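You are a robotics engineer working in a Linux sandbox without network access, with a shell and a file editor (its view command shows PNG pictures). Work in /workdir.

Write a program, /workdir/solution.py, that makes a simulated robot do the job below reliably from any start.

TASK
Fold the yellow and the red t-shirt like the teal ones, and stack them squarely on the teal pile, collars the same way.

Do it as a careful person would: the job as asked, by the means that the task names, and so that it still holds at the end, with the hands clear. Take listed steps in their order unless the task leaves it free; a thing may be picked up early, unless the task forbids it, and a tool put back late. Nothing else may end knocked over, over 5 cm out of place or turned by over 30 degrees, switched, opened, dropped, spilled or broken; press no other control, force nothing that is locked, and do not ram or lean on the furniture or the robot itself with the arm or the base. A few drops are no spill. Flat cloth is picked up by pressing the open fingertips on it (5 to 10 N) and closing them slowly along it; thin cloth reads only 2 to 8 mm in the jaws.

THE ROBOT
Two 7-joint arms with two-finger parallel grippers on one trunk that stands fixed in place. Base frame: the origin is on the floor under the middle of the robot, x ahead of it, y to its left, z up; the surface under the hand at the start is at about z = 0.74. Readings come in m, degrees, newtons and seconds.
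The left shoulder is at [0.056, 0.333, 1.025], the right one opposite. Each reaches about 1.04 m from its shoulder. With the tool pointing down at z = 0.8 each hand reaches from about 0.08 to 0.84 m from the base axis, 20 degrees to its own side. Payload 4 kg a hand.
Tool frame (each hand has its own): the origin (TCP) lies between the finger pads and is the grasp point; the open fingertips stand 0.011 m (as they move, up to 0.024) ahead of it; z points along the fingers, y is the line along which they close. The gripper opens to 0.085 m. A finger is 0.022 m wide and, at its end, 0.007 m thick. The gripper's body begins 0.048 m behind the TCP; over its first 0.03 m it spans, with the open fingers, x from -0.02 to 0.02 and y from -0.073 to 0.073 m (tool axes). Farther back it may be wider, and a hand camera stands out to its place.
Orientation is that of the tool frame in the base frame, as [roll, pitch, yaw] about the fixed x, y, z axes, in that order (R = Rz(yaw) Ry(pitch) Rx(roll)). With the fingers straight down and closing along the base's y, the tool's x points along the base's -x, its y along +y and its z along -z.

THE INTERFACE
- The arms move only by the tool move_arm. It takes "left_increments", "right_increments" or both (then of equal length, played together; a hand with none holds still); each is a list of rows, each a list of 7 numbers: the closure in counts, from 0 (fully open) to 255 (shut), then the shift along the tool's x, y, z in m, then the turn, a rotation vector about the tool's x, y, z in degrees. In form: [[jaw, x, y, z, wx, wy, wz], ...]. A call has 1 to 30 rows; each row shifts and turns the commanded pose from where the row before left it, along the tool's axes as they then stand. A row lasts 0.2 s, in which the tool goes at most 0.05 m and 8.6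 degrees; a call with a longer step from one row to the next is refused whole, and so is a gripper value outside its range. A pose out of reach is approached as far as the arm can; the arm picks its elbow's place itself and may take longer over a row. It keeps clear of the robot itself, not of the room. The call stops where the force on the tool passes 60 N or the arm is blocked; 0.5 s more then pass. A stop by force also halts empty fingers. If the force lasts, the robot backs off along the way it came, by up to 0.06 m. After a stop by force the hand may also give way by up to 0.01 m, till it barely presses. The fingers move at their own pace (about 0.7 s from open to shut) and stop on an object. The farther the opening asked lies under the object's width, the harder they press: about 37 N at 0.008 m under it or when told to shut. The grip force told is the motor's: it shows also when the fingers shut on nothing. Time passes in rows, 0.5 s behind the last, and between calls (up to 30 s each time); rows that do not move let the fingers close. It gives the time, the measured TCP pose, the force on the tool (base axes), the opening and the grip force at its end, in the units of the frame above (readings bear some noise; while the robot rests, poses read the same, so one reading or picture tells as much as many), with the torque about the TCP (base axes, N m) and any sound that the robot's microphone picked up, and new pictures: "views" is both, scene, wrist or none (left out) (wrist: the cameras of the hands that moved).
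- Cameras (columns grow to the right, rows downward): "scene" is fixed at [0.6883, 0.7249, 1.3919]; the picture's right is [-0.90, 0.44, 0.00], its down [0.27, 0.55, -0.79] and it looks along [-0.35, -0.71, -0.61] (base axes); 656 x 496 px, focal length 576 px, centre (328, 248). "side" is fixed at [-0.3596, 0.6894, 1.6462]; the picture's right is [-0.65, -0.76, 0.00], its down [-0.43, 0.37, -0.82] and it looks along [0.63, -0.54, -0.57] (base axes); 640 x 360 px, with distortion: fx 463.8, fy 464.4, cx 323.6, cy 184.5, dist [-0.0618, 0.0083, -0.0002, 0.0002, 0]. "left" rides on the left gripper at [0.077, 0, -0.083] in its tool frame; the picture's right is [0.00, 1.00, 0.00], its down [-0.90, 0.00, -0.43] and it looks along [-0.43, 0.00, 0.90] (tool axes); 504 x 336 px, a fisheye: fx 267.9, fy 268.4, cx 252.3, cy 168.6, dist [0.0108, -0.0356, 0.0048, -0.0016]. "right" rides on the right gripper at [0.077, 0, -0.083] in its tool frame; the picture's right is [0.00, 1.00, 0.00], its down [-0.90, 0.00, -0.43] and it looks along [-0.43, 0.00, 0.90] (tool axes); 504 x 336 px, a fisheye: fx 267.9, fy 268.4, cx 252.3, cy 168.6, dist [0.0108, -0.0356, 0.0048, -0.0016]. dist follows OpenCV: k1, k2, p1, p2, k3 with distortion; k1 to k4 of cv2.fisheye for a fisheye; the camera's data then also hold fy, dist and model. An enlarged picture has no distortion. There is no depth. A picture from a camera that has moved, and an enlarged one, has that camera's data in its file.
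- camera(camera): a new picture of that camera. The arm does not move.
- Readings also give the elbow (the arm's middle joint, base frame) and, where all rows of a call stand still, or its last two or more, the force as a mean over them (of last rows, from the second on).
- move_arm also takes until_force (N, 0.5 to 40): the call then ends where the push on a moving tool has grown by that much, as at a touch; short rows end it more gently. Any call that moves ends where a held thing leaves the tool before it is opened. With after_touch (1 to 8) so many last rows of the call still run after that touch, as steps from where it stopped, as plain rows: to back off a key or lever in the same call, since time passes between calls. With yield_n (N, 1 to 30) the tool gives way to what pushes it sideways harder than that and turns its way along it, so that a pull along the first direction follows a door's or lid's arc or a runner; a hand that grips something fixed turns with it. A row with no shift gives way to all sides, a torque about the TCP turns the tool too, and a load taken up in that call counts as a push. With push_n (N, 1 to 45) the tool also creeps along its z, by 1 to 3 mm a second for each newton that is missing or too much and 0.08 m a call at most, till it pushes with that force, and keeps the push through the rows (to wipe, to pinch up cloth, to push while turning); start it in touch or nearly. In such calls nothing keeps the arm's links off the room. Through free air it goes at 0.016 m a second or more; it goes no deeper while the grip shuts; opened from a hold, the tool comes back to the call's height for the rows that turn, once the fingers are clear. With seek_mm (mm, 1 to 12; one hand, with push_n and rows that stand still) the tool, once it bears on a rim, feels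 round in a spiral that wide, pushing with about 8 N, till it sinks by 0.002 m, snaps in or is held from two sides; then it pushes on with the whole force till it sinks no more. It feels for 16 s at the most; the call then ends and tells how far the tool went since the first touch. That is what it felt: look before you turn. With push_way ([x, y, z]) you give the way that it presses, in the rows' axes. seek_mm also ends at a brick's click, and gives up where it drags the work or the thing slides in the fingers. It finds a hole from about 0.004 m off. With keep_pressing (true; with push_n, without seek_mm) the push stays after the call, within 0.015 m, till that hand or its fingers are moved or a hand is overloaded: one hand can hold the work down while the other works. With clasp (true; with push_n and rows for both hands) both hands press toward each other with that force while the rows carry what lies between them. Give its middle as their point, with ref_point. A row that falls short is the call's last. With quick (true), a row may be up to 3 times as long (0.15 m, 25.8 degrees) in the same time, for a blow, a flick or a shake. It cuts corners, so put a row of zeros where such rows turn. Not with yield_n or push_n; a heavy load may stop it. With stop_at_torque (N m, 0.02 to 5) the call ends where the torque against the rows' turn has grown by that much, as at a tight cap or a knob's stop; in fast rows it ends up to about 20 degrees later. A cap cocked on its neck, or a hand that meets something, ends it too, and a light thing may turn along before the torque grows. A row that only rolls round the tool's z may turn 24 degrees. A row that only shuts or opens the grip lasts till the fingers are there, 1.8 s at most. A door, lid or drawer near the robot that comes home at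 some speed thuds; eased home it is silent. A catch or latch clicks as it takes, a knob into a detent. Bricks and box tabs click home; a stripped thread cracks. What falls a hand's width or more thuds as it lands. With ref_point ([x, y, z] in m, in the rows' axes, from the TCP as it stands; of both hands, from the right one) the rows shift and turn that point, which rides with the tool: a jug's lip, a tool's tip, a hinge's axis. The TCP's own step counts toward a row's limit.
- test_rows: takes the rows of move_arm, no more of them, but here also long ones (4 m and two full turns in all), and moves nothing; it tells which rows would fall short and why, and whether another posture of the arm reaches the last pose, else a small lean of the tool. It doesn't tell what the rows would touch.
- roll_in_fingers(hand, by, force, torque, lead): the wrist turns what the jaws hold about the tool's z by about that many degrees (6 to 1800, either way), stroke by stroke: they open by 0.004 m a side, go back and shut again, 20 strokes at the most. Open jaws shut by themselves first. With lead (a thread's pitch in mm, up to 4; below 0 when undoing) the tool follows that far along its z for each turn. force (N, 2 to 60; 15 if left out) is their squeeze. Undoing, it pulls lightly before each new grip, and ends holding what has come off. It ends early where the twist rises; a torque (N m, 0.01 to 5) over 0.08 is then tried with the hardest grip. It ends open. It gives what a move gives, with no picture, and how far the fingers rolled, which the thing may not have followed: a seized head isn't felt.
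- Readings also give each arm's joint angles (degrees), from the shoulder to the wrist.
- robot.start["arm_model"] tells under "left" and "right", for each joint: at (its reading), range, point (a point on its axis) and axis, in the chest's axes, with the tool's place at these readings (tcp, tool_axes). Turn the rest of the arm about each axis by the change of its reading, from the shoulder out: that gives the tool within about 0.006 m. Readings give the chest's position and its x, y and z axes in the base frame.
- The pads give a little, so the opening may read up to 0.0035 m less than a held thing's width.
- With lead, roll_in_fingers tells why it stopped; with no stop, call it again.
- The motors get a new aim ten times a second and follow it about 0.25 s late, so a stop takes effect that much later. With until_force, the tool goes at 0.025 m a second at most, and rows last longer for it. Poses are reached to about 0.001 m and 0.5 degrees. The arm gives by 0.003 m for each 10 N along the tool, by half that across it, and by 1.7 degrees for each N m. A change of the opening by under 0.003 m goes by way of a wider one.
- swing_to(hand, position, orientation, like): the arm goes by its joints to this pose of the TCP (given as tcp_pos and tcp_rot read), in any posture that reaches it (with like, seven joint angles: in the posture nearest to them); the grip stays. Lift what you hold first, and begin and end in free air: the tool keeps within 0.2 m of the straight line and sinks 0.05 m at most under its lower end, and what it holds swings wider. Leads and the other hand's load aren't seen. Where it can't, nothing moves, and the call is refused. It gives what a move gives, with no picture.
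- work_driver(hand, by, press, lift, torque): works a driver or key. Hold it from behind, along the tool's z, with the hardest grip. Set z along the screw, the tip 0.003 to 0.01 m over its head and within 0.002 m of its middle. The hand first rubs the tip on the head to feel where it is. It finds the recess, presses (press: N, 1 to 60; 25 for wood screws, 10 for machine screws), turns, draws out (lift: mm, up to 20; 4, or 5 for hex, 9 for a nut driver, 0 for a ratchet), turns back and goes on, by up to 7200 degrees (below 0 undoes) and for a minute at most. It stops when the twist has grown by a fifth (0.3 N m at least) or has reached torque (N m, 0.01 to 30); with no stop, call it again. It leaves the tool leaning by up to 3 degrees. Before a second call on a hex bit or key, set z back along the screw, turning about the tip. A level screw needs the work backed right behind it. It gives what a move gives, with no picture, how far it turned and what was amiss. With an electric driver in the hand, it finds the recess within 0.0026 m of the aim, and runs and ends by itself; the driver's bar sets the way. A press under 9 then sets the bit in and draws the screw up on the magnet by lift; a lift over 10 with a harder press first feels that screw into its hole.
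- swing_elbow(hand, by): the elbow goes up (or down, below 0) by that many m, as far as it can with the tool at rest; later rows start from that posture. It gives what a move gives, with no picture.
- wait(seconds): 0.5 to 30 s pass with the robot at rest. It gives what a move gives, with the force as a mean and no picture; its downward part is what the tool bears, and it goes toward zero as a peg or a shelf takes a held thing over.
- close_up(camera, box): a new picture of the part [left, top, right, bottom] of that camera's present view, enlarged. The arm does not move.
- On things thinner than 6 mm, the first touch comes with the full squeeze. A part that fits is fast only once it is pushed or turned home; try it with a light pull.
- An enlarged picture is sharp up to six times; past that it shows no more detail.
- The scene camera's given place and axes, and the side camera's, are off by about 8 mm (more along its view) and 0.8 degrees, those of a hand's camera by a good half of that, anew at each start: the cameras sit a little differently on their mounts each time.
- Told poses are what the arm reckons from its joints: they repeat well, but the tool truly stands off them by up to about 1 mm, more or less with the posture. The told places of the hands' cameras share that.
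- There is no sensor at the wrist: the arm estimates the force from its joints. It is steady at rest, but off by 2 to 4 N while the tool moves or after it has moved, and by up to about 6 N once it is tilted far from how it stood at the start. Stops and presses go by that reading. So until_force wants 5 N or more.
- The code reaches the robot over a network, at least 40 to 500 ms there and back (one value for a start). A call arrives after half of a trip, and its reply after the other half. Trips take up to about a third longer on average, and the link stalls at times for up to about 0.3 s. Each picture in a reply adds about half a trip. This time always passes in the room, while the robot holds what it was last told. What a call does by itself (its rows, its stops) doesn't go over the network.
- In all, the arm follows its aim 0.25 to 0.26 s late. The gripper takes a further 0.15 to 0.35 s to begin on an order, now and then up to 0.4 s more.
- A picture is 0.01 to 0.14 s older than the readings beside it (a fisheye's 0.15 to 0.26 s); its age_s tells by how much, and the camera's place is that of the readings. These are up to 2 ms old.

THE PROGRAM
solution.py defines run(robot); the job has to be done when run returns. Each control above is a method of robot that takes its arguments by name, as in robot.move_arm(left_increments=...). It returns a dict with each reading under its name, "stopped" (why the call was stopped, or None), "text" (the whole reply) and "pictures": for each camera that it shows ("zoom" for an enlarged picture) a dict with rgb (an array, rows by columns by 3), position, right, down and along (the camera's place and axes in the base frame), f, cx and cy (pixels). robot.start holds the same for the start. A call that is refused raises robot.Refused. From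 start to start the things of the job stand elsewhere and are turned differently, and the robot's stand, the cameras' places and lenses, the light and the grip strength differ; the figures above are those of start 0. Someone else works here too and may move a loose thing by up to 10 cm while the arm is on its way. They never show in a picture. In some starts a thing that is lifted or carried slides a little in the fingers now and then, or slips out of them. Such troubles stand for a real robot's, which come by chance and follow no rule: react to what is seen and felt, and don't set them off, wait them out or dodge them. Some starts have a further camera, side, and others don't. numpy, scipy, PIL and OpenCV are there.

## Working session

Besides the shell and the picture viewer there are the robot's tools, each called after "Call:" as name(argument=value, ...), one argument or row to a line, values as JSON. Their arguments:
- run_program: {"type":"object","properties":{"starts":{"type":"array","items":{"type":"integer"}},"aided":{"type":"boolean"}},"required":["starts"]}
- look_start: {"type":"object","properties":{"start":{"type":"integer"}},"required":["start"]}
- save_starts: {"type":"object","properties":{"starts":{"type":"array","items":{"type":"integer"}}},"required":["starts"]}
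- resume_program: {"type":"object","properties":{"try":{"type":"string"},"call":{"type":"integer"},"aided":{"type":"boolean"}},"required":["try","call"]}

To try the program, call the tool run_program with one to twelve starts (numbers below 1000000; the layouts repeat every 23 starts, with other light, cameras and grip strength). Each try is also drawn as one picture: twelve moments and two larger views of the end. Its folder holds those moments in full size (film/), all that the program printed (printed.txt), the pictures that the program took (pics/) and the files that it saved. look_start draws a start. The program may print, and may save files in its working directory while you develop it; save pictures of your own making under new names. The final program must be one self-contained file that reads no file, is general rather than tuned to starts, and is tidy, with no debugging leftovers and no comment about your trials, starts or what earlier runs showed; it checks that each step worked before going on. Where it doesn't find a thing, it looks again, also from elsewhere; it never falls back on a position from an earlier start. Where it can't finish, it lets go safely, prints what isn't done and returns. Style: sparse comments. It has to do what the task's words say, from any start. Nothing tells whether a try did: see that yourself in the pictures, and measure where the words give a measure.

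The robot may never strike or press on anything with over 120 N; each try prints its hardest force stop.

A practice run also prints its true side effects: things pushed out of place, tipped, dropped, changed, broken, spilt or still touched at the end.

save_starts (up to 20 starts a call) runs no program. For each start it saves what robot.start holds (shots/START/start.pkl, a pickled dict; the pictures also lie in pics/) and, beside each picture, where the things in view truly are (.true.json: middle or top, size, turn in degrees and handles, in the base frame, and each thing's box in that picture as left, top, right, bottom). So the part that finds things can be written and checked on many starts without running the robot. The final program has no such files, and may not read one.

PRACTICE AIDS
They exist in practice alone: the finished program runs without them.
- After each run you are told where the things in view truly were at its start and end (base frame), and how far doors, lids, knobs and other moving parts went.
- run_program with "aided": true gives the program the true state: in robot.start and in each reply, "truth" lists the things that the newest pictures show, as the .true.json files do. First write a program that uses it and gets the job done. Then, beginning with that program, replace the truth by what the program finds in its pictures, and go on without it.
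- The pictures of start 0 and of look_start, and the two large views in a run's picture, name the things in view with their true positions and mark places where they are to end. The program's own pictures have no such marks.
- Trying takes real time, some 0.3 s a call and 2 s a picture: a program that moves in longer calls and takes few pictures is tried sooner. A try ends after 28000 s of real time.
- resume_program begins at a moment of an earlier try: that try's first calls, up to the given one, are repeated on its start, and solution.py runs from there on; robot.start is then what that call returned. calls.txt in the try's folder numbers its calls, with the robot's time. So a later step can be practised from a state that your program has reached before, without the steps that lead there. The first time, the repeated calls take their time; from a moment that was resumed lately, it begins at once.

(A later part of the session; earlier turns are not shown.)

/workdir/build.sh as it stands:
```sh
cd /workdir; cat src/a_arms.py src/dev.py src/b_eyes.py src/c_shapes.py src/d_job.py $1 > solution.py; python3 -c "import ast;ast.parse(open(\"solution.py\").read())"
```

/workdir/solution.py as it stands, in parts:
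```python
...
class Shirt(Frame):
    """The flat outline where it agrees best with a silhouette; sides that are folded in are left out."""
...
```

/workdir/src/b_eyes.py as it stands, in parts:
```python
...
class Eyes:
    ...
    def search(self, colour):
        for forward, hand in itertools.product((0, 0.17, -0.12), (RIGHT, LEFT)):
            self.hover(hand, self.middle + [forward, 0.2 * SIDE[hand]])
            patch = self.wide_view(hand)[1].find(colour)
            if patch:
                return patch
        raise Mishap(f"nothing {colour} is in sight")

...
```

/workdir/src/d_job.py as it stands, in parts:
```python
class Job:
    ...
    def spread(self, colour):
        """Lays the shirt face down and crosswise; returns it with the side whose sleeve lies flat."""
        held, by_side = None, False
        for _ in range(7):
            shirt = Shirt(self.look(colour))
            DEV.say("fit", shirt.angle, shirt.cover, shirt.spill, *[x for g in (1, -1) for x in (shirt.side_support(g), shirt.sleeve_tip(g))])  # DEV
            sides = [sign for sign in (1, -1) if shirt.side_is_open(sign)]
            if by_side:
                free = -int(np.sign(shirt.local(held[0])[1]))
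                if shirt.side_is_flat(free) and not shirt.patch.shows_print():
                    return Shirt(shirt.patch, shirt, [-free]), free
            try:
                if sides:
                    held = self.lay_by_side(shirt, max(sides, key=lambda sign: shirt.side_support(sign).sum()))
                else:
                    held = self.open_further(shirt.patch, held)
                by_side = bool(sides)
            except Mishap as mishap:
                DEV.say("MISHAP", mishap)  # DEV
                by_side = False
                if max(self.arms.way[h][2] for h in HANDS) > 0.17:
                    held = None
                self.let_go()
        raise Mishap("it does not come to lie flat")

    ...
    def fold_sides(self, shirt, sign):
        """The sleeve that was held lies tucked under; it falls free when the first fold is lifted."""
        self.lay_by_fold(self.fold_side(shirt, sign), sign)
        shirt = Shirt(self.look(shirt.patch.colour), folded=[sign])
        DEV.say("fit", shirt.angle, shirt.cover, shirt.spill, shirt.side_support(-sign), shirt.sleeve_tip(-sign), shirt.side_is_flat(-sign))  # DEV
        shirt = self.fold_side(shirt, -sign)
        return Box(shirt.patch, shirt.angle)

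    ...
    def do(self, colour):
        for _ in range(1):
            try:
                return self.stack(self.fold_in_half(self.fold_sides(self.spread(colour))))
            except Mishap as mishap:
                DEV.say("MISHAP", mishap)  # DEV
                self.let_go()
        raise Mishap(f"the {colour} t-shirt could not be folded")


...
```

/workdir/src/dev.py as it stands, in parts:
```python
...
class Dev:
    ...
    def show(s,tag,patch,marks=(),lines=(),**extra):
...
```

```bash
cd /workdir && cat > show.sh <<'E'
# usage: show.sh TRY [pattern] [cols] [width]
t=$1; for d in runs/${t}_start*; do echo == $d; grep -v '^  \[' $d/log.txt | grep -v '^calib\|^survey\|_pile\|^  File\|^    \|^Traceback' | cut -c1-200; done
E
cat > rows.py <<'E'
import sys,glob,cv2,numpy as np,re
t,pat,w=sys.argv[1],sys.argv[2],int(sys.argv[3]);sel=sys.argv[4:]
R=[]
for d in sorted(glob.glob(f'runs/{t}_start*')):
    s=d.split('start')[-1]
    if sel and s not in sel: continue
    fs=[f for f in sorted(glob.glob(d+'/v*.jpg')) if re.search(pat,f.split('/')[-1])]
    n=1920//w
    for k in range(0,len(fs),n):
        row=np.zeros((w,n*w,3),np.uint8)
        for i,f in enumerate(fs[k:k+n]):
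            im=cv2.resize(cv2.imread(f),(w,w),interpolation=cv2.INTER_AREA);lab=s+' '+f.split('/')[-1][:-4]
            cv2.putText(im,lab,(3,14),0,0.45,(0,0,0),3);cv2.putText(im,lab,(3,14),0,0.45,(255,255,255),1);row[:,i*w:(i+1)*w]=im
        R.append(row)
R=np.vstack(R);R=R[:,:np.nonzero(R.any(axis=(0,2)))[0].max()+1];cv2.imwrite('tmp/m.png',R)
E
sh show.sh 021; python3 rows.py 021 'lay|side|fold' 270
```

```text
== runs/021_start24
fit 24.67 0.211 0.0 [0.0, 0.0, 0.0] [0.386, 0.03] [1.0, 0.0, 0.0] [0.335, -0.231]
fit 17.868 0.228 0.0 [0.0, 0.0, 0.0] [0.387, 0.038] [1.0, 0.0, 0.0] [0.335, -0.226]
SHOW v02_lay yellow call 37 flip False top 0.797
span 0.275
fit 29.957 0.868 0.0 [0.75, 0.5, 0.946] [0.269, 0.191] [0.0, 0.0, 0.162] [0.288, -0.208]
SHOW v03_side yellow call 46 flip False top 0.776
span 0.337
fit 87.265 0.971 0.001 [0.875, 1.0, 1.0] [0.309, 0.172] [0.062, 1.0, 1.0] [0.314, -0.235]
SHOW v04_side yellow call 54 flip False top 0.766
span 0.354
fit 81.367 0.975 0.0 [1.0, 1.0, 1.0] [0.333, 0.174] [0.0, 0.769, 0.757] [0.316, -0.227]
SHOW v05_side yellow call 62 flip False top 0.764
span 0.402
fit 84.67 0.963 0.0 [1.0, 0.731, 0.946] [0.384, 0.142] [0.0, 1.0, 0.757] [0.313, -0.222]
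SHOW v06_side yellow call 70 flip False top 0.765
span 0.389
fit 91.469 0.98 0.0 [1.0, 1.0, 1.0] [0.384, 0.14] [1.0, 0.923, 0.865] [0.328, -0.232]
TypeError: Job.fold_sides() missing 1 required positional argument: 'sign'

== runs/021_start25
fit 56.555 0.216 0.0 [0.0, 0.0, 0.0] [0.386, 0.033] [1.0, 0.0, 0.0] [0.335, -0.229]
fit 20.048 0.237 0.0 [0.0, 0.0, 0.0] [0.387, 0.037] [1.0, 0.0, 0.0] [0.345, -0.223]
SHOW v02_lay yellow call 37 flip False top 0.799
span 0.267
fit 30.216 0.922 0.002 [0.062, 1.0, 1.0] [0.286, 0.193] [0.0, 0.769, 0.297] [0.29, -0.206]
SHOW v03_lay yellow call 45 flip False top 0.777
span 0.295
fit 7.956 0.993 0.0 [1.0, 1.0, 0.973] [0.347, 0.214] [0.438, 1.0, 1.0] [0.303, -0.209]
SHOW v04_side yellow call 54 flip False top 0.766
span 0.399
fit 86.1 0.993 0.0 [1.0, 1.0, 1.0] [0.364, 0.179] [0.812, 1.0, 0.919] [0.341, -0.233]
TypeError: Job.fold_sides() missing 1 required positional argument: 'sign'

== runs/021_start26
fit 25.113 0.217 0.0 [0.0, 0.0, 0.0] [0.387, 0.033] [1.0, 0.0, 0.0] [0.334, -0.23]
fit 12.454 0.246 0.0 [0.0, 0.0, 0.0] [0.381, 0.049] [1.0, 0.0, 0.0] [0.332, -0.229]
SHOW v02_lay yellow call 37 flip False top 0.798
span 0.279
fit 21.537 0.912 0.002 [0.5, 0.846, 0.676] [0.265, 0.184] [0.0, 0.0, 0.892] [0.298, -0.21]
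SHOW v03_lay yellow call 46 flip False top 0.775
span 0.297
fit 11.906 0.994 0.01 [1.0, 0.962, 0.946] [0.344, 0.215] [1.0, 1.0, 0.081] [0.329, -0.211]
SHOW v04_side yellow call 56 flip False top 0.775
span 0.399
fit 78.696 0.992 0.004 [1.0, 1.0, 1.0] [0.361, 0.197] [0.562, 1.0, 0.514] [0.341, -0.232]
SHOW v05_side yellow call 64 flip False top 0.765
span 0.406
fit 89.927 0.998 0.003 [1.0, 0.692, 1.0] [0.385, 0.153] [1.0, 1.0, 0.973] [0.339, -0.233]
TypeError: Job.fold_sides() missing 1 required positional argument: 'sign'

== runs/021_start28
fit 40.837 0.216 0.0 [0.0, 0.0, 0.0] [0.386, 0.032] [1.0, 0.0, 0.0] [0.334, -0.23]
fit 178.014 0.312 0.0 [0.0, 1.0, 0.595] [0.11, 0.151] [0.0, 0.423, 0.0] [0.078, -0.103]
SHOW v02_lay yellow call 37 flip False top 0.796
span 0.269
fit 23.995 0.922 0.004 [0.875, 0.962, 0.784] [0.299, 0.185] [0.0, 0.115, 0.73] [0.313, -0.212]
SHOW v03_side yellow call 46 flip False top 0.775
span 0.372
fit 84.069 0.972 0.0 [1.0, 0.962, 0.784] [0.337, 0.161] [0.188, 0.923, 0.919] [0.339, -0.232]
TypeError: Job.fold_sides() missing 1 required positional argument: 'sign'

== runs/021_start30
fit 49.401 0.212 0.0 [0.0, 0.0, 0.0] [0.388, 0.032] [1.0, 0.0, 0.0] [0.335, -0.23]
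fit 89.826 0.302 0.0 [0.0, 0.0, 0.0] [0.168, 0.039] [0.0, 0.731, 0.973] [0.185, -0.154]
SHOW v02_lay yellow call 41 flip False top 0.799
span 0.269
fit 30.606 0.852 0.0 [0.375, 1.0, 1.0] [0.346, 0.199] [0.0, 0.115, 0.189] [0.297, -0.21]
SHOW v03_lay yellow call 50 flip False top 0.779
span 0.361
fit 95.062 0.919 0.041 [0.0, 1.0, 0.973] [0.37, 0.178] [0.0, 1.0, 0.892] [0.228, -0.25]
SHOW v04_lay yellow call 59 flip False top 0.772
span 0.342
fit 103.874 0.982 0.005 [1.0, 0.923, 0.973] [0.317, 0.254] [0.688, 1.0, 0.973] [0.331, -0.23]
SHOW v05_side yellow call 67 flip False top 0.762
span 0.386
fit 90.747 0.962 0.003 [1.0, 1.0, 1.0] [0.398, 0.136] [1.0, 0.846, 0.27] [0.313, -0.239]
SHOW v06_side yellow call 75 flip False top 0.767
span 0.378
fit 87.225 0.955 0.0 [1.0, 1.0, 1.0] [0.395, 0.158] [1.0, 0.808, 0.108] [0.322, -0.228]
SHOW v07_side yellow call 83 flip False top 0.762
span 0.384
MISHAP it does not come to lie flat
<run_path>.Mishap: the yellow t-shirt could not be folded

== runs/021_start31
fit 61.597 0.213 0.0 [0.0, 0.0, 0.0] [0.386, 0.03] [1.0, 0.0, 0.0] [0.334, -0.23]
fit 91.035 0.306 0.0 [0.0, 0.0, 0.0] [0.169, 0.038] [0.0, 0.808, 0.973] [0.187, -0.153]
SHOW v02_lay yellow call 36 flip False top 0.797
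span 0.256
fit 29.944 0.872 0.004 [0.0, 0.962, 0.946] [0.277, 0.18] [0.0, 0.538, 0.189] [0.282, -0.205]
SHOW v03_lay yellow call 44 flip False top 0.779
span 0.253
fit 13.369 0.983 0.0 [1.0, 0.885, 0.784] [0.302, 0.198] [0.25, 1.0, 0.946] [0.3, -0.208]
SHOW v04_side yellow call 54 flip False top 0.776
span 0.385
fit 85.195 0.989 0.0 [1.0, 1.0, 0.919] [0.354, 0.171] [1.0, 1.0, 1.0] [0.337, -0.23]
TypeError: Job.fold_sides() missing 1 required positional argument: 'sign'
```

View /workdir/tmp/m.png

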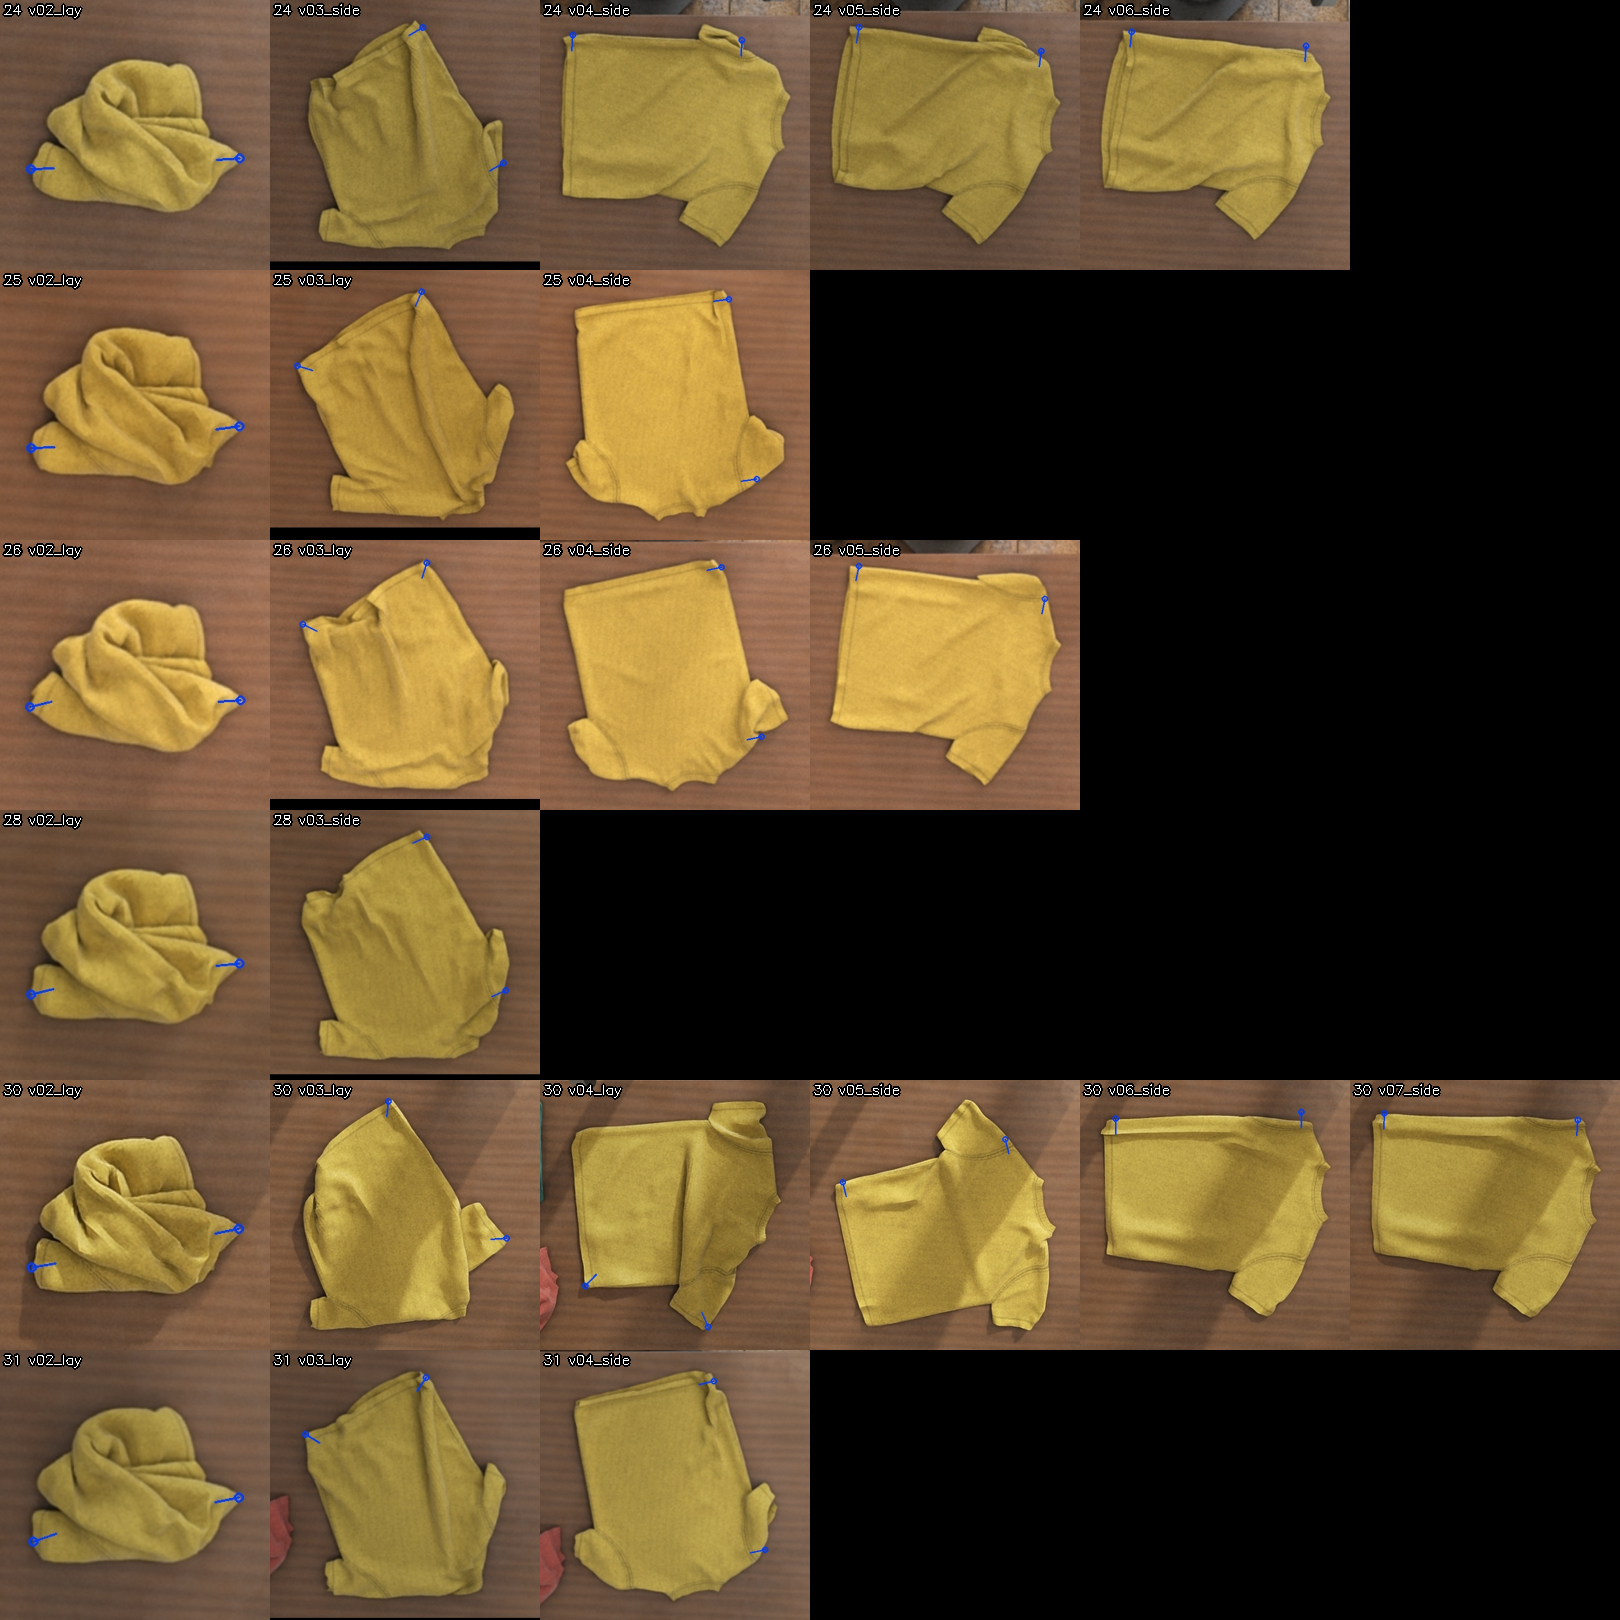

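```bash
cd /workdir && python3 - <<'E'
p='src/d_job.py';s=open(p).read()
s=s.replace("self.fold_sides(self.spread(colour))","self.fold_sides(*self.spread(colour))")
s=s.replace("""                    return Shirt(shirt.patch, shirt, [-free]), free
""","""                    return Shirt(shirt.patch, shirt, [-free]), free
                if shirt.cover > 0.85 and shirt.spill < 0.04:
                    sides = [free]
""")
open(p,'w').write(s)
E
sh build.sh; python3 -m pyflakes solution.py 2>&1 | head; python3 -m pylint --version 2>&1 | head -1
```

```text
python3.13: No module named pyflakes
python3.13: No module named pylint
```

Call:
run_program(
  starts=[24,25,26,30,28,31],
  aided=true,
)

```text
start 24: the program ran to its end; ended at 440 s after 178 calls; force stops 0; side effects: none; picture: runs/022_start24/film.png
truly, at the start (base frame, m): yellow t-shirt middle [0.526, 0.305, 0.766], its own corners (two of the hem, then the upper outer ends) [[0.541, 0.293, 0.741], [0.525, 0.358, 0.741], [0.515, 0.399, 0.745], [0.568, 0.215, 0.741]], the middle of its top edge [0.559, 0.415, 0.741], 24% lying open; red t-shirt middle [0.749, -0.368, 0.766], its own corners (two of the hem, then the upper outer ends) [[0.766, -0.359, 0.741], [0.7, -0.347, 0.741], [0.658, -0.34, 0.745], [0.848, -0.365, 0.741]], the middle of its top edge [0.661, -0.293, 0.741], 24% lying open; folded teal t-shirt middle [0.435, -0.385, 0.771], turned -89.0 degrees; folded teal t-shirt middle [0.445, -0.38, 0.75], turned -91.0 degrees
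truly, at the end (base frame, m): yellow t-shirt middle [0.43, -0.388, 0.794], its own corners (two of the hem, then the upper outer ends) [[0.497, -0.301, 0.783], [0.462, -0.439, 0.783], [0.444, -0.363, 0.787], [0.499, -0.41, 0.79]], the middle of its top edge [0.558, -0.409, 0.763], 33% lying open; red t-shirt middle [0.497, 0.043, 0.748], its own corners (two of the hem, then the upper outer ends) [[0.581, -0.175, 0.744], [0.386, -0.16, 0.742], [0.465, 0.126, 0.741], [0.673, 0.117, 0.754]], the middle of its top edge [0.467, 0.237, 0.744], 76% lying open; folded teal t-shirt middle [0.435, -0.385, 0.771], turned -89.0 degrees; folded teal t-shirt middle [0.445, -0.38, 0.75], turned -91.0 degrees

start 25: the program ran to its end; ended at 258 s after 93 calls; force stops 0; side effects: none; picture: runs/022_start25/film.png
truly, at the start (base frame, m): yellow t-shirt middle [0.634, 0.244, 0.766], its own corners (two of the hem, then the upper outer ends) [[0.653, 0.242, 0.741], [0.605, 0.288, 0.741], [0.574, 0.317, 0.745], [0.717, 0.19, 0.741]], the middle of its top edge [0.603, 0.354, 0.741], 24% lying open; red t-shirt middle [0.797, -0.461, 0.766], its own corners (two of the hem, then the upper outer ends) [[0.816, -0.467, 0.741], [0.778, -0.412, 0.741], [0.754, -0.377, 0.745], [0.868, -0.53, 0.741]], the middle of its top edge [0.79, -0.347, 0.741], 24% lying open; folded teal t-shirt middle [0.485, -0.484, 0.771], turned -89.0 degrees; folded teal t-shirt middle [0.495, -0.48, 0.75], turned -91.0 degrees
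truly, at the end (base frame, m): yellow t-shirt middle [0.617, 0.09, 0.754], its own corners (two of the hem, then the upper outer ends) [[0.627, 0.169, 0.765], [0.639, -0.008, 0.768], [0.639, 0.098, 0.751], [0.612, 0.143, 0.753]], the middle of its top edge [0.614, 0.23, 0.742], 35% lying open; red t-shirt middle [0.797, -0.461, 0.766], its own corners (two of the hem, then the upper outer ends) [[0.816, -0.467, 0.741], [0.778, -0.412, 0.741], [0.754, -0.377, 0.745], [0.868, -0.53, 0.741]], the middle of its top edge [0.79, -0.347, 0.741], 24% lying open

start 26: the program ran to its end; ended at 510 s after 209 calls; force stops 0; side effects: none; picture: runs/022_start26/film.png
truly, at the start (base frame, m): yellow t-shirt middle [0.482, 0.319, 0.766], its own corners (two of the hem, then the upper outer ends) [[0.497, 0.307, 0.741], [0.481, 0.372, 0.741], [0.471, 0.413, 0.745], [0.525, 0.229, 0.741]], the middle of its top edge [0.515, 0.429, 0.741], 24% lying open; red t-shirt middle [0.756, -0.397, 0.766], its own corners (two of the hem, then the upper outer ends) [[0.775, -0.398, 0.741], [0.725, -0.354, 0.741], [0.693, -0.326, 0.745], [0.841, -0.447, 0.741]], the middle of its top edge [0.72, -0.288, 0.741], 24% lying open; folded teal t-shirt middle [0.435, -0.385, 0.771], turned -89.0 degrees; folded teal t-shirt middle [0.445, -0.381, 0.75], turned -91.0 degrees
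truly, at the end (base frame, m): yellow t-shirt middle [0.424, -0.395, 0.791], its own corners (two of the hem, then the upper outer ends) [[0.505, -0.321, 0.787], [0.474, -0.467, 0.783], [0.479, -0.388, 0.79], [0.46, -0.371, 0.79]], the middle of its top edge [0.556, -0.381, 0.778], 35% lying open; red t-shirt middle [0.427, -0.388, 0.813], its own corners (two of the hem, then the upper outer ends) [[0.496, -0.298, 0.793], [0.51, -0.465, 0.804], [0.426, -0.374, 0.798], [0.489, -0.38, 0.813]], the middle of its top edge [0.545, -0.411, 0.786], 32% lying open

start 30: the program ran to its end; ended at 673 s after 248 calls; force stops 0; side effects: none; picture: runs/022_start30/film.png
truly, at the start (base frame, m): yellow t-shirt middle [0.394, 0.291, 0.766], its own corners (two of the hem, then the upper outer ends) [[0.413, 0.287, 0.741], [0.371, 0.339, 0.741], [0.344, 0.372, 0.745], [0.47, 0.228, 0.741]], the middle of its top edge [0.378, 0.405, 0.741], 24% lying open; red t-shirt middle [0.64, -0.368, 0.766], its own corners (two of the hem, then the upper outer ends) [[0.658, -0.362, 0.741], [0.595, -0.34, 0.741], [0.555, -0.327, 0.745], [0.738, -0.381, 0.741]], the middle of its top edge [0.565, -0.281, 0.741], 24% lying open; folded teal t-shirt middle [0.335, -0.385, 0.771], turned -89.0 degrees
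truly, at the end (base frame, m): yellow t-shirt middle [0.333, -0.382, 0.791], its own corners (two of the hem, then the upper outer ends) [[0.398, -0.309, 0.783], [0.398, -0.428, 0.783], [0.389, -0.376, 0.791], [0.38, -0.389, 0.789]], the middle of its top edge [0.455, -0.373, 0.775], 33% lying open; red t-shirt middle [0.332, -0.38, 0.812], its own corners (two of the hem, then the upper outer ends) [[0.422, -0.321, 0.795], [0.423, -0.439, 0.808], [0.368, -0.364, 0.81], [0.375, -0.389, 0.817]], the middle of its top edge [0.44, -0.372, 0.786], 29% lying open

start 28: the program ran to its end; ended at 184 s after 70 calls; force stops 0; side effects: none; picture: runs/022_start28/film.png
truly, at the start (base frame, m): yellow t-shirt middle [0.535, 0.3, 0.766], its own corners (two of the hem, then the upper outer ends) [[0.552, 0.293, 0.741], [0.52, 0.351, 0.741], [0.498, 0.388, 0.745], [0.599, 0.225, 0.741]], the middle of its top edge [0.537, 0.415, 0.741], 24% lying open; red t-shirt middle [0.747, -0.413, 0.766], its own corners (two of the hem, then the upper outer ends) [[0.765, -0.409, 0.741], [0.706, -0.378, 0.741], [0.669, -0.359, 0.745], [0.842, -0.44, 0.741]], the middle of its top edge [0.686, -0.315, 0.741], 24% lying open; folded teal t-shirt middle [0.435, -0.385, 0.771], turned -89.0 degrees; folded teal t-shirt middle [0.445, -0.38, 0.75], turned -91.0 degrees
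truly, at the end (base frame, m): yellow t-shirt middle [0.467, 0.032, 0.747], its own corners (two of the hem, then the upper outer ends) [[0.517, -0.191, 0.766], [0.343, -0.195, 0.752], [0.342, 0.119, 0.741], [0.483, 0.155, 0.757]], the middle of its top edge [0.487, 0.227, 0.742], 70% lying open; red t-shirt middle [0.747, -0.413, 0.766], its own corners (two of the hem, then the upper outer ends) [[0.765, -0.409, 0.741], [0.706, -0.378, 0.741], [0.669, -0.359, 0.745], [0.842, -0.44, 0.741]], the middle of its top edge [0.686, -0.315, 0.741], 24% lying open

start 31: the program ran to its end; ended at 525 s after 193 calls; force stops 0; side effects: none; picture: runs/022_start31/film.png
truly, at the start (base frame, m): yellow t-shirt middle [0.464, 0.407, 0.766], its own corners (two of the hem, then the upper outer ends) [[0.483, 0.406, 0.741], [0.432, 0.449, 0.741], [0.399, 0.475, 0.745], [0.551, 0.36, 0.741]], the middle of its top edge [0.424, 0.514, 0.741], 24% lying open; red t-shirt middle [0.694, -0.265, 0.766], its own corners (two of the hem, then the upper outer ends) [[0.713, -0.262, 0.741], [0.656, -0.227, 0.741], [0.619, -0.206, 0.745], [0.787, -0.298, 0.741]], the middle of its top edge [0.64, -0.163, 0.741], 24% lying open; folded teal t-shirt middle [0.385, -0.335, 0.771], turned -89.0 degrees; folded teal t-shirt middle [0.395, -0.33, 0.75], turned -91.0 degrees
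truly, at the end (base frame, m): yellow t-shirt middle [0.39, -0.332, 0.794], its own corners (two of the hem, then the upper outer ends) [[0.453, -0.264, 0.784], [0.461, -0.398, 0.788], [0.437, -0.318, 0.807], [0.449, -0.316, 0.797]], the middle of its top edge [0.504, -0.341, 0.772], 31% lying open; red t-shirt middle [0.398, -0.331, 0.819], its own corners (two of the hem, then the upper outer ends) [[0.469, -0.29, 0.802], [0.465, -0.359, 0.802], [0.459, -0.321, 0.823], [0.439, -0.341, 0.817]], the middle of its top edge [0.506, -0.337, 0.775], 28% lying open; folded teal t-shirt middle [0.385, -0.335, 0.771], turned -89.0 degrees; folded teal t-shirt middle [0.395, -0.33, 0.75], turned -91.0 degrees
```

```bash
cd /workdir && sh show.sh 022 | grep -v '^span\|_lay \|_side '; python3 rows.py 022 'side|fold|packet|carry|placed' 240
```

```text
== runs/022_start24
fit 24.905 0.212 0.0 [0.0, 0.0, 0.0] [0.386, 0.029] [1.0, 0.0, 0.0] [0.334, -0.231]
fit 17.733 0.23 0.0 [0.0, 0.0, 0.0] [0.387, 0.038] [1.0, 0.0, 0.0] [0.334, -0.228]
fit 30.505 0.877 0.002 [1.0, 0.0, 0.865] [0.267, 0.19] [0.188, 0.0, 0.324] [0.304, -0.207]
fit 86.004 0.979 0.0 [1.0, 1.0, 0.892] [0.375, 0.163] [0.562, 0.962, 0.892] [0.339, -0.234]
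SHOW v04_fold yellow call 54 edge [0.149, 0.15, 0.154, 0.159, 0.203, 0.227, 0.179] other [0.137, 0.145, 0.151, 0.16, 0.173, 0.168, 0.163] top 0.766
SHOW v05_fold yellow call 61 edge [0.074, 0.083, 0.092, 0.096, 0.1, 0.11, 0.114] other [0.158, 0.159, 0.158, 0.159, 0.166, 0.161, 0.15] top 0.77
fit 85.462 0.845 0.003 [1.0, 0.308, 0.946] [0.303, 0.238] False
SHOW v07_fold yellow call 69 edge [0.166, 0.163, 0.156, 0.15, 0.216, 0.231, 0.159] other [0.133, 0.124, 0.115, 0.106, 0.101, 0.107, 0.11] top 0.77
SHOW v08_fold yellow call 77 edge [0.107, 0.107, 0.105, 0.104, 0.104, 0.099, 0.091] other [0.114, 0.108, 0.101, 0.095, 0.095, 0.104, 0.108] top 0.779
SHOW v09_packet yellow call 83 size [0.228, 0.204, 0.008] top 0.79
SHOW v11_carry yellow call 91 size [0.229, 0.202, 0.008] slant 40 top 0.79
SHOW v12_placed yellow call 100 size [0.226, 0.204, 0.01] off [0.01, 0.001] turn -2.371 top 0.82
SHOW v13_placed yellow call 109 size [0.231, 0.204, 0.01] off [0.011, 0.001] turn -2.482 top 0.82
SHOW v14_placed yellow call 115 size [0.236, 0.204, 0.011] off [0.01, 0.001] turn -3.392 top 0.818
fit 89.685 0.226 0.0 [0.0, 0.0, 0.0] [0.385, 0.034] [1.0, 0.0, 0.0] [0.334, -0.232]
fit 24.004 0.237 0.0 [0.0, 0.0, 0.0] [0.38, 0.044] [1.0, 0.0, 0.0] [0.34, -0.231]
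fit 8.041 0.83 0.002 [0.938, 0.269, 0.135] [0.283, 0.194] [0.938, 0.0, 0.649] [0.38, -0.18]
fit 9.919 0.872 0.0 [0.0, 0.538, 0.0] [0.321, 0.17] [1.0, 1.0, 0.973] [0.324, -0.216]
MISHAP the cloth is not in the fingers
fit -179.375 0.342 0.006 [0.625, 0.0, 0.0] [0.312, 0.257] [1.0, 0.0, 0.0] [0.333, -0.221]
fit 56.482 0.577 0.002 [0.438, 1.0, 1.0] [0.272, 0.196] [0.0, 1.0, 0.27] [0.023, -0.168]
fit 12.571 0.948 0.0 [0.438, 1.0, 1.0] [0.356, 0.139] [0.0, 1.0, 0.919] [0.339, -0.16]
MISHAP it does not come to lie flat
<run_path>.Mishap: the red t-shirt could not be folded

== runs/022_start25
fit 56.533 0.215 0.0 [0.0, 0.0, 0.0] [0.387, 0.032] [1.0, 0.0, 0.0] [0.334, -0.23]
fit 177.176 0.31 0.0 [0.0, 1.0, 0.568] [0.109, 0.153] [0.0, 0.423, 0.0] [0.077, -0.102]
fit 25.935 0.898 0.001 [0.125, 1.0, 1.0] [0.297, 0.178] [0.0, 0.308, 0.324] [0.297, -0.209]
fit 9.868 0.975 0.004 [1.0, 1.0, 0.973] [0.304, 0.216] [0.25, 0.885, 0.811] [0.286, -0.218]
fit 85.174 0.992 0.001 [1.0, 1.0, 0.811] [0.348, 0.182] [0.562, 1.0, 1.0] [0.336, -0.231]
SHOW v05_fold yellow call 64 edge [0.152, 0.155, 0.156, 0.154, 0.198, 0.23, 0.177] other [0.159, 0.164, 0.167, 0.17, 0.182, 0.189, 0.173] top 0.766
SHOW v06_fold yellow call 71 edge [0.106, 0.11, 0.115, 0.119, 0.118, 0.12, 0.12] other [0.151, 0.153, 0.154, 0.155, 0.164, 0.172, 0.154] top 0.766
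fit 82.989 0.888 0.023 [1.0, 1.0, 1.0] [0.286, 0.247] False
SHOW v08_fold yellow call 79 edge [0.153, 0.156, 0.156, 0.15, 0.238, 0.229, 0.169] other [0.143, 0.135, 0.129, 0.119, 0.11, 0.104, 0.101] top 0.781
SHOW v09_fold yellow call 87 edge [0.088, 0.09, 0.09, 0.088, 0.089, 0.088, 0.079] other [0.143, 0.14, 0.137, 0.131, 0.124, 0.121, 0.121] top 0.778
SHOW v10_packet yellow call 93 size [0.283, 0.201, 0.04] top 0.797
MISHAP the cross fold is askew
<run_path>.Mishap: the yellow t-shirt could not be folded

== runs/022_start26
fit 25.121 0.213 0.0 [0.0, 0.0, 0.0] [0.387, 0.031] [1.0, 0.0, 0.0] [0.334, -0.231]
fit 13.445 0.243 0.0 [0.0, 0.0, 0.0] [0.381, 0.049] [1.0, 0.0, 0.0] [0.333, -0.23]
fit 29.595 0.892 0.007 [0.125, 1.0, 1.0] [0.278, 0.188] [0.25, 0.269, 0.351] [0.272, -0.215]
fit 10.158 0.992 0.009 [1.0, 1.0, 0.973] [0.317, 0.2] [1.0, 1.0, 0.081] [0.286, -0.223]
fit 87.365 0.999 0.0 [0.938, 1.0, 0.973] [0.367, 0.187] [1.0, 1.0, 1.0] [0.338, -0.235]
SHOW v05_fold yellow call 64 edge [0.153, 0.154, 0.153, 0.152, 0.2, 0.228, 0.184] other [0.152, 0.161, 0.163, 0.168, 0.175, 0.185, 0.186] top 0.758
SHOW v06_fold yellow call 71 edge [0.106, 0.108, 0.108, 0.108, 0.106, 0.104, 0.102] other [0.15, 0.16, 0.162, 0.167, 0.173, 0.184, 0.185] top 0.764
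fit 89.559 0.918 0.014 [1.0, 0.885, 0.622] [0.316, 0.237] False
SHOW v08_fold yellow call 79 edge [0.157, 0.185, 0.155, 0.155, 0.217, 0.238, 0.172] other [0.136, 0.133, 0.128, 0.127, 0.123, 0.122, 0.124] top 0.78
REFUSED swing_to it found no way there; nothing moved
SHOW v09_fold yellow call 87 edge [0.081, 0.09, 0.093, 0.095, 0.099, 0.099, 0.099] other [0.14, 0.137, 0.132, 0.13, 0.126, 0.124, 0.124] top 0.778
SHOW v10_packet yellow call 93 size [0.217, 0.221, 0.011] top 0.8
SHOW v12_carry yellow call 102 size [0.22, 0.223, 0.009] slant 40 top 0.801
SHOW v13_placed yellow call 110 size [0.235, 0.224, 0.007] off [0.01, -0.006] turn -1.336 top 0.821
SHOW v14_placed yellow call 119 size [0.241, 0.224, 0.007] off [0.007, -0.006] turn -1.517 top 0.819
fit 57.79 0.239 0.0 [0.0, 0.0, 0.0] [0.383, 0.041] [1.0, 0.0, 0.0] [0.338, -0.231]
fit 14.578 0.25 0.0 [0.0, 0.0, 0.0] [0.38, 0.049] [1.0, 0.0, 0.0] [0.34, -0.232]
fit 28.334 0.954 0.006 [0.0, 1.0, 1.0] [0.263, 0.192] [0.375, 0.962, 0.865] [0.285, -0.225]
fit 12.021 0.998 0.001 [1.0, 1.0, 0.946] [0.312, 0.206] [1.0, 1.0, 0.108] [0.328, -0.205]
fit 87.952 0.998 0.003 [1.0, 0.885, 0.865] [0.365, 0.184] [1.0, 1.0, 1.0] [0.345, -0.232]
SHOW v18_fold red call 155 edge [0.149, 0.153, 0.154, 0.155, 0.204, 0.227, 0.189] other [0.151, 0.156, 0.163, 0.168, 0.185, 0.187, 0.181] top 0.765
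SHOW v19_fold red call 163 edge [0.11, 0.111, 0.113, 0.113, 0.11, 0.108, 0.109] other [0.145, 0.148, 0.155, 0.16, 0.175, 0.177, 0.174] top 0.767
fit 80.179 0.916 0.017 [1.0, 1.0, 1.0] [0.307, 0.232] False
SHOW v21_fold red call 171 edge [0.159, 0.156, 0.151, 0.196, 0.236, 0.229, 0.167] other [0.167, 0.16, 0.144, 0.128, 0.116, 0.106, 0.1] top 0.777
SHOW v22_fold red call 179 edge [0.098, 0.098, 0.095, 0.087, 0.083, 0.078, 0.072] other [0.152, 0.148, 0.139, 0.131, 0.127, 0.124, 0.124] top 0.773
SHOW v23_packet red call 185 size [0.217, 0.223, 0.009] top 0.787
SHOW v24_carry red call 192 size [0.22, 0.219, 0.013] slant 40 top 0.788
SHOW v25_placed red call 199 size [0.221, 0.218, 0.009] off [0.007, 0.005] turn 2.109 top 0.842
SHOW v26_placed red call 208 size [0.223, 0.218, 0.008] off [0.006, 0.005] turn 1.124 top 0.841
== runs/022_start28
fit 40.654 0.219 0.0 [0.0, 0.0, 0.0] [0.386, 0.033] [1.0, 0.0, 0.0] [0.334, -0.23]
fit 179.414 0.312 0.0 [0.0, 1.0, 0.595] [0.11, 0.151] [0.0, 0.385, 0.0] [0.081, -0.105]
fit 27.276 0.841 0.0 [0.812, 0.0, 0.865] [0.295, 0.187] [0.0, 0.0, 0.135] [0.31, -0.212]
fit 7.828 0.996 0.002 [1.0, 1.0, 1.0] [0.342, 0.193] [1.0, 1.0, 0.081] [0.297, -0.213]
fit 84.019 0.99 0.0 [1.0, 0.731, 0.865] [0.35, 0.175] [0.5, 1.0, 0.919] [0.343, -0.232]
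SHOW v05_fold yellow call 63 edge [0.145, 0.152, 0.154, 0.155, 0.203, 0.225, 0.186] other [0.14, 0.149, 0.154, 0.161, 0.177, 0.18, 0.167] top 0.769
SHOW v06_fold yellow call 70 edge [0.09, 0.104, 0.113, 0.119, 0.117, 0.122, 0.118] other [0.132, 0.139, 0.141, 0.144, 0.155, 0.157, 0.145] top 0.775
MISHAP a side is folded askew
<run_path>.Mishap: the yellow t-shirt could not be folded

== runs/022_start30
fit 49.212 0.214 0.0 [0.0, 0.0, 0.0] [0.386, 0.032] [1.0, 0.0, 0.0] [0.334, -0.23]
fit 25.06 0.228 0.0 [0.0, 0.0, 0.0] [0.39, 0.031] [1.0, 0.0, 0.0] [0.341, -0.224]
fit 34.535 0.831 0.0 [1.0, 0.0, 0.865] [0.333, 0.227] [0.0, 0.0, 0.0] [0.289, -0.198]
fit 8.494 0.962 0.001 [1.0, 0.846, 0.27] [0.346, 0.172] [0.0, 1.0, 0.946] [0.314, -0.214]
fit 96.899 0.992 0.003 [1.0, 1.0, 1.0] [0.342, 0.233] [1.0, 0.731, 0.838] [0.346, -0.193]
SHOW v05_fold yellow call 68 edge [0.149, 0.152, 0.155, 0.154, 0.199, 0.23, 0.182] other [0.152, 0.156, 0.162, 0.169, 0.185, 0.197, 0.178] top 0.766
SHOW v06_fold yellow call 77 edge [0.077, 0.087, 0.092, 0.098, 0.101, 0.107, 0.111] other [0.168, 0.167, 0.167, 0.168, 0.176, 0.19, 0.169] top 0.766
fit 84.359 0.865 0.0 [1.0, 1.0, 1.0] [0.336, -0.23] True
SHOW v08_fold yellow call 85 edge [0.155, 0.153, 0.153, 0.153, 0.201, 0.228, 0.18] other [0.09, 0.099, 0.103, 0.107, 0.117, 0.122, 0.129] top 0.761
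SHOW v09_fold yellow call 92 edge [0.097, 0.097, 0.104, 0.106, 0.106, 0.107, 0.111] other [0.084, 0.089, 0.094, 0.098, 0.105, 0.11, 0.115] top 0.766
SHOW v10_packet yellow call 101 size [0.219, 0.214, 0.007] top 0.793
SHOW v12_carry yellow call 110 size [0.224, 0.214, 0.007] slant 40 top 0.788
SHOW v13_placed yellow call 118 size [0.222, 0.206, 0.007] off [0.009, 0.001] turn -0.238 top 0.817
SHOW v14_placed yellow call 127 size [0.225, 0.205, 0.008] off [0.006, 0.003] turn -1.255 top 0.817
fit 81.567 0.227 0.0 [0.0, 0.0, 0.0] [0.386, 0.034] [1.0, 0.0, 0.0] [0.336, -0.231]
fit 17.521 0.236 0.0 [0.0, 0.0, 0.0] [0.381, 0.043] [1.0, 0.0, 0.0] [0.34, -0.231]
fit 23.969 0.912 0.002 [0.25, 0.885, 0.568] [0.276, 0.18] [0.0, 0.5, 0.946] [0.297, -0.206]
fit 10.283 0.994 0.0 [1.0, 1.0, 0.973] [0.348, 0.202] [0.438, 1.0, 1.0] [0.331, -0.192]
fit 89.502 0.99 0.002 [1.0, 1.0, 1.0] [0.398, 0.14] [0.125, 1.0, 1.0] [0.313, -0.238]
fit 92.293 0.974 0.0 [1.0, 0.346, 0.865] [0.324, 0.238] [1.0, 1.0, 1.0] [0.385, -0.155]
fit 88.669 0.998 0.0 [1.0, 1.0, 1.0] [0.385, 0.156] [1.0, 1.0, 1.0] [0.332, -0.232]
SHOW v20_fold red call 186 edge [0.156, 0.157, 0.154, 0.152, 0.202, 0.23, 0.171] other [0.158, 0.156, 0.158, 0.161, 0.171, 0.169, 0.161] top 0.762
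SHOW v21_fold red call 195 edge [0.094, 0.098, 0.103, 0.103, 0.102, 0.103, 0.105] other [0.153, 0.15, 0.15, 0.152, 0.161, 0.158, 0.149] top 0.763
fit 94.305 0.84 0.0 [1.0, 1.0, 1.0] [0.334, 0.229] True
SHOW v23_fold red call 205 edge [0.146, 0.152, 0.155, 0.156, 0.197, 0.228, 0.177] other [0.085, 0.091, 0.098, 0.104, 0.106, 0.114, 0.115] top 0.766
SHOW v24_fold red call 213 edge [0.075, 0.09, 0.095, 0.101, 0.102, 0.105, 0.106] other [0.096, 0.098, 0.101, 0.102, 0.102, 0.104, 0.104] top 0.766
SHOW v25_packet red call 219 size [0.212, 0.203, 0.006] top 0.785
SHOW v26_carry red call 225 size [0.212, 0.204, 0.006] slant 40 top 0.784
SHOW v27_placed red call 233 size [0.213, 0.202, 0.007] off [0.007, 0.009] turn 3.172 top 0.84
SHOW v28_placed red call 242 size [0.212, 0.2, 0.006] off [0.005, 0.009] turn 2.884 top 0.839
SHOW v29_placed red call 248 size [0.213, 0.201, 0.006] off [0.004, 0.005] turn 1.586 top 0.832
== runs/022_start31
fit 61.467 0.212 0.0 [0.0, 0.0, 0.0] [0.387, 0.03] [1.0, 0.0, 0.0] [0.334, -0.229]
fit 91.72 0.31 0.0 [0.0, 0.0, 0.0] [0.174, 0.039] [0.0, 0.808, 1.0] [0.18, -0.158]
fit 32.539 0.861 0.001 [0.312, 0.962, 0.946] [0.313, 0.204] [0.0, 0.5, 0.027] [0.271, -0.207]
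fit 84.167 0.973 0.001 [1.0, 1.0, 1.0] [0.353, 0.18] [0.062, 0.769, 0.784] [0.31, -0.223]
fit 94.582 0.992 0.0 [1.0, 0.962, 0.973] [0.333, 0.239] [1.0, 1.0, 1.0] [0.352, -0.19]
SHOW v05_fold yellow call 62 edge [0.158, 0.157, 0.153, 0.153, 0.205, 0.24, 0.171] other [0.161, 0.161, 0.162, 0.166, 0.176, 0.188, 0.18] top 0.765
SHOW v06_fold yellow call 68 edge [0.09, 0.098, 0.1, 0.103, 0.105, 0.104, 0.102] other [0.161, 0.16, 0.161, 0.164, 0.173, 0.185, 0.177] top 0.765
fit 86.264 0.853 0.0 [1.0, 1.0, 1.0] [0.333, -0.228] True
SHOW v08_fold yellow call 75 edge [0.161, 0.155, 0.152, 0.151, 0.199, 0.228, 0.177] other [0.092, 0.102, 0.105, 0.108, 0.112, 0.114, 0.115] top 0.762
SHOW v09_fold yellow call 81 edge [0.088, 0.091, 0.093, 0.089, 0.087, 0.087, 0.089] other [0.098, 0.11, 0.113, 0.117, 0.121, 0.124, 0.126] top 0.766
SHOW v10_packet yellow call 89 size [0.214, 0.208, 0.005] top 0.788
SHOW v12_carry yellow call 98 size [0.214, 0.208, 0.004] slant 40 top 0.786
SHOW v13_placed yellow call 106 size [0.215, 0.209, 0.01] off [0.01, -0.0] turn 0.596 top 0.825
SHOW v14_placed yellow call 115 size [0.219, 0.21, 0.011] off [0.01, 0.001] turn -0.202 top 0.824
fit 68.972 0.225 0.0 [0.0, 0.0, 0.0] [0.385, 0.035] [1.0, 0.0, 0.0] [0.335, -0.231]
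fit 15.926 0.24 0.0 [0.0, 0.0, 0.0] [0.38, 0.045] [1.0, 0.0, 0.0] [0.34, -0.231]
fit 31.072 0.937 0.002 [0.625, 1.0, 1.0] [0.254, 0.196] [0.0, 0.846, 0.405] [0.293, -0.209]
fit 79.842 0.962 0.002 [1.0, 1.0, 0.973] [0.369, 0.168] [0.0, 0.808, 0.514] [0.307, -0.221]
fit 98.613 0.995 0.0 [1.0, 1.0, 1.0] [0.336, 0.232] [1.0, 1.0, 0.973] [0.358, -0.191]
SHOW v18_fold red call 153 edge [0.159, 0.156, 0.154, 0.152, 0.198, 0.23, 0.168] other [0.164, 0.165, 0.167, 0.169, 0.172, 0.188, 0.186] top 0.762
SHOW v19_fold red call 159 edge [0.068, 0.071, 0.075, 0.077, 0.076, 0.077, 0.077] other [0.181, 0.183, 0.186, 0.188, 0.193, 0.209, 0.21] top 0.762
fit 84.528 0.857 0.0 [1.0, 1.0, 1.0] [0.331, -0.227] True
SHOW v21_fold red call 166 edge [0.157, 0.155, 0.153, 0.152, 0.199, 0.227, 0.178] other [0.09, 0.096, 0.103, 0.108, 0.112, 0.117, 0.124] top 0.762
SHOW v22_fold red call 172 edge [0.083, 0.086, 0.086, 0.085, 0.084, 0.085, 0.088] other [0.095, 0.102, 0.111, 0.117, 0.123, 0.13, 0.138] top 0.764
SHOW v23_packet red call 180 size [0.215, 0.212, 0.009] top 0.787
SHOW v24_carry red call 186 size [0.218, 0.212, 0.007] slant 40 top 0.786
MISHAP stopped in row 9 (right hand): the arm was blocked; the commanded pose is now the measured one
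<run_path>.Mishap: the red t-shirt could not be folded
```

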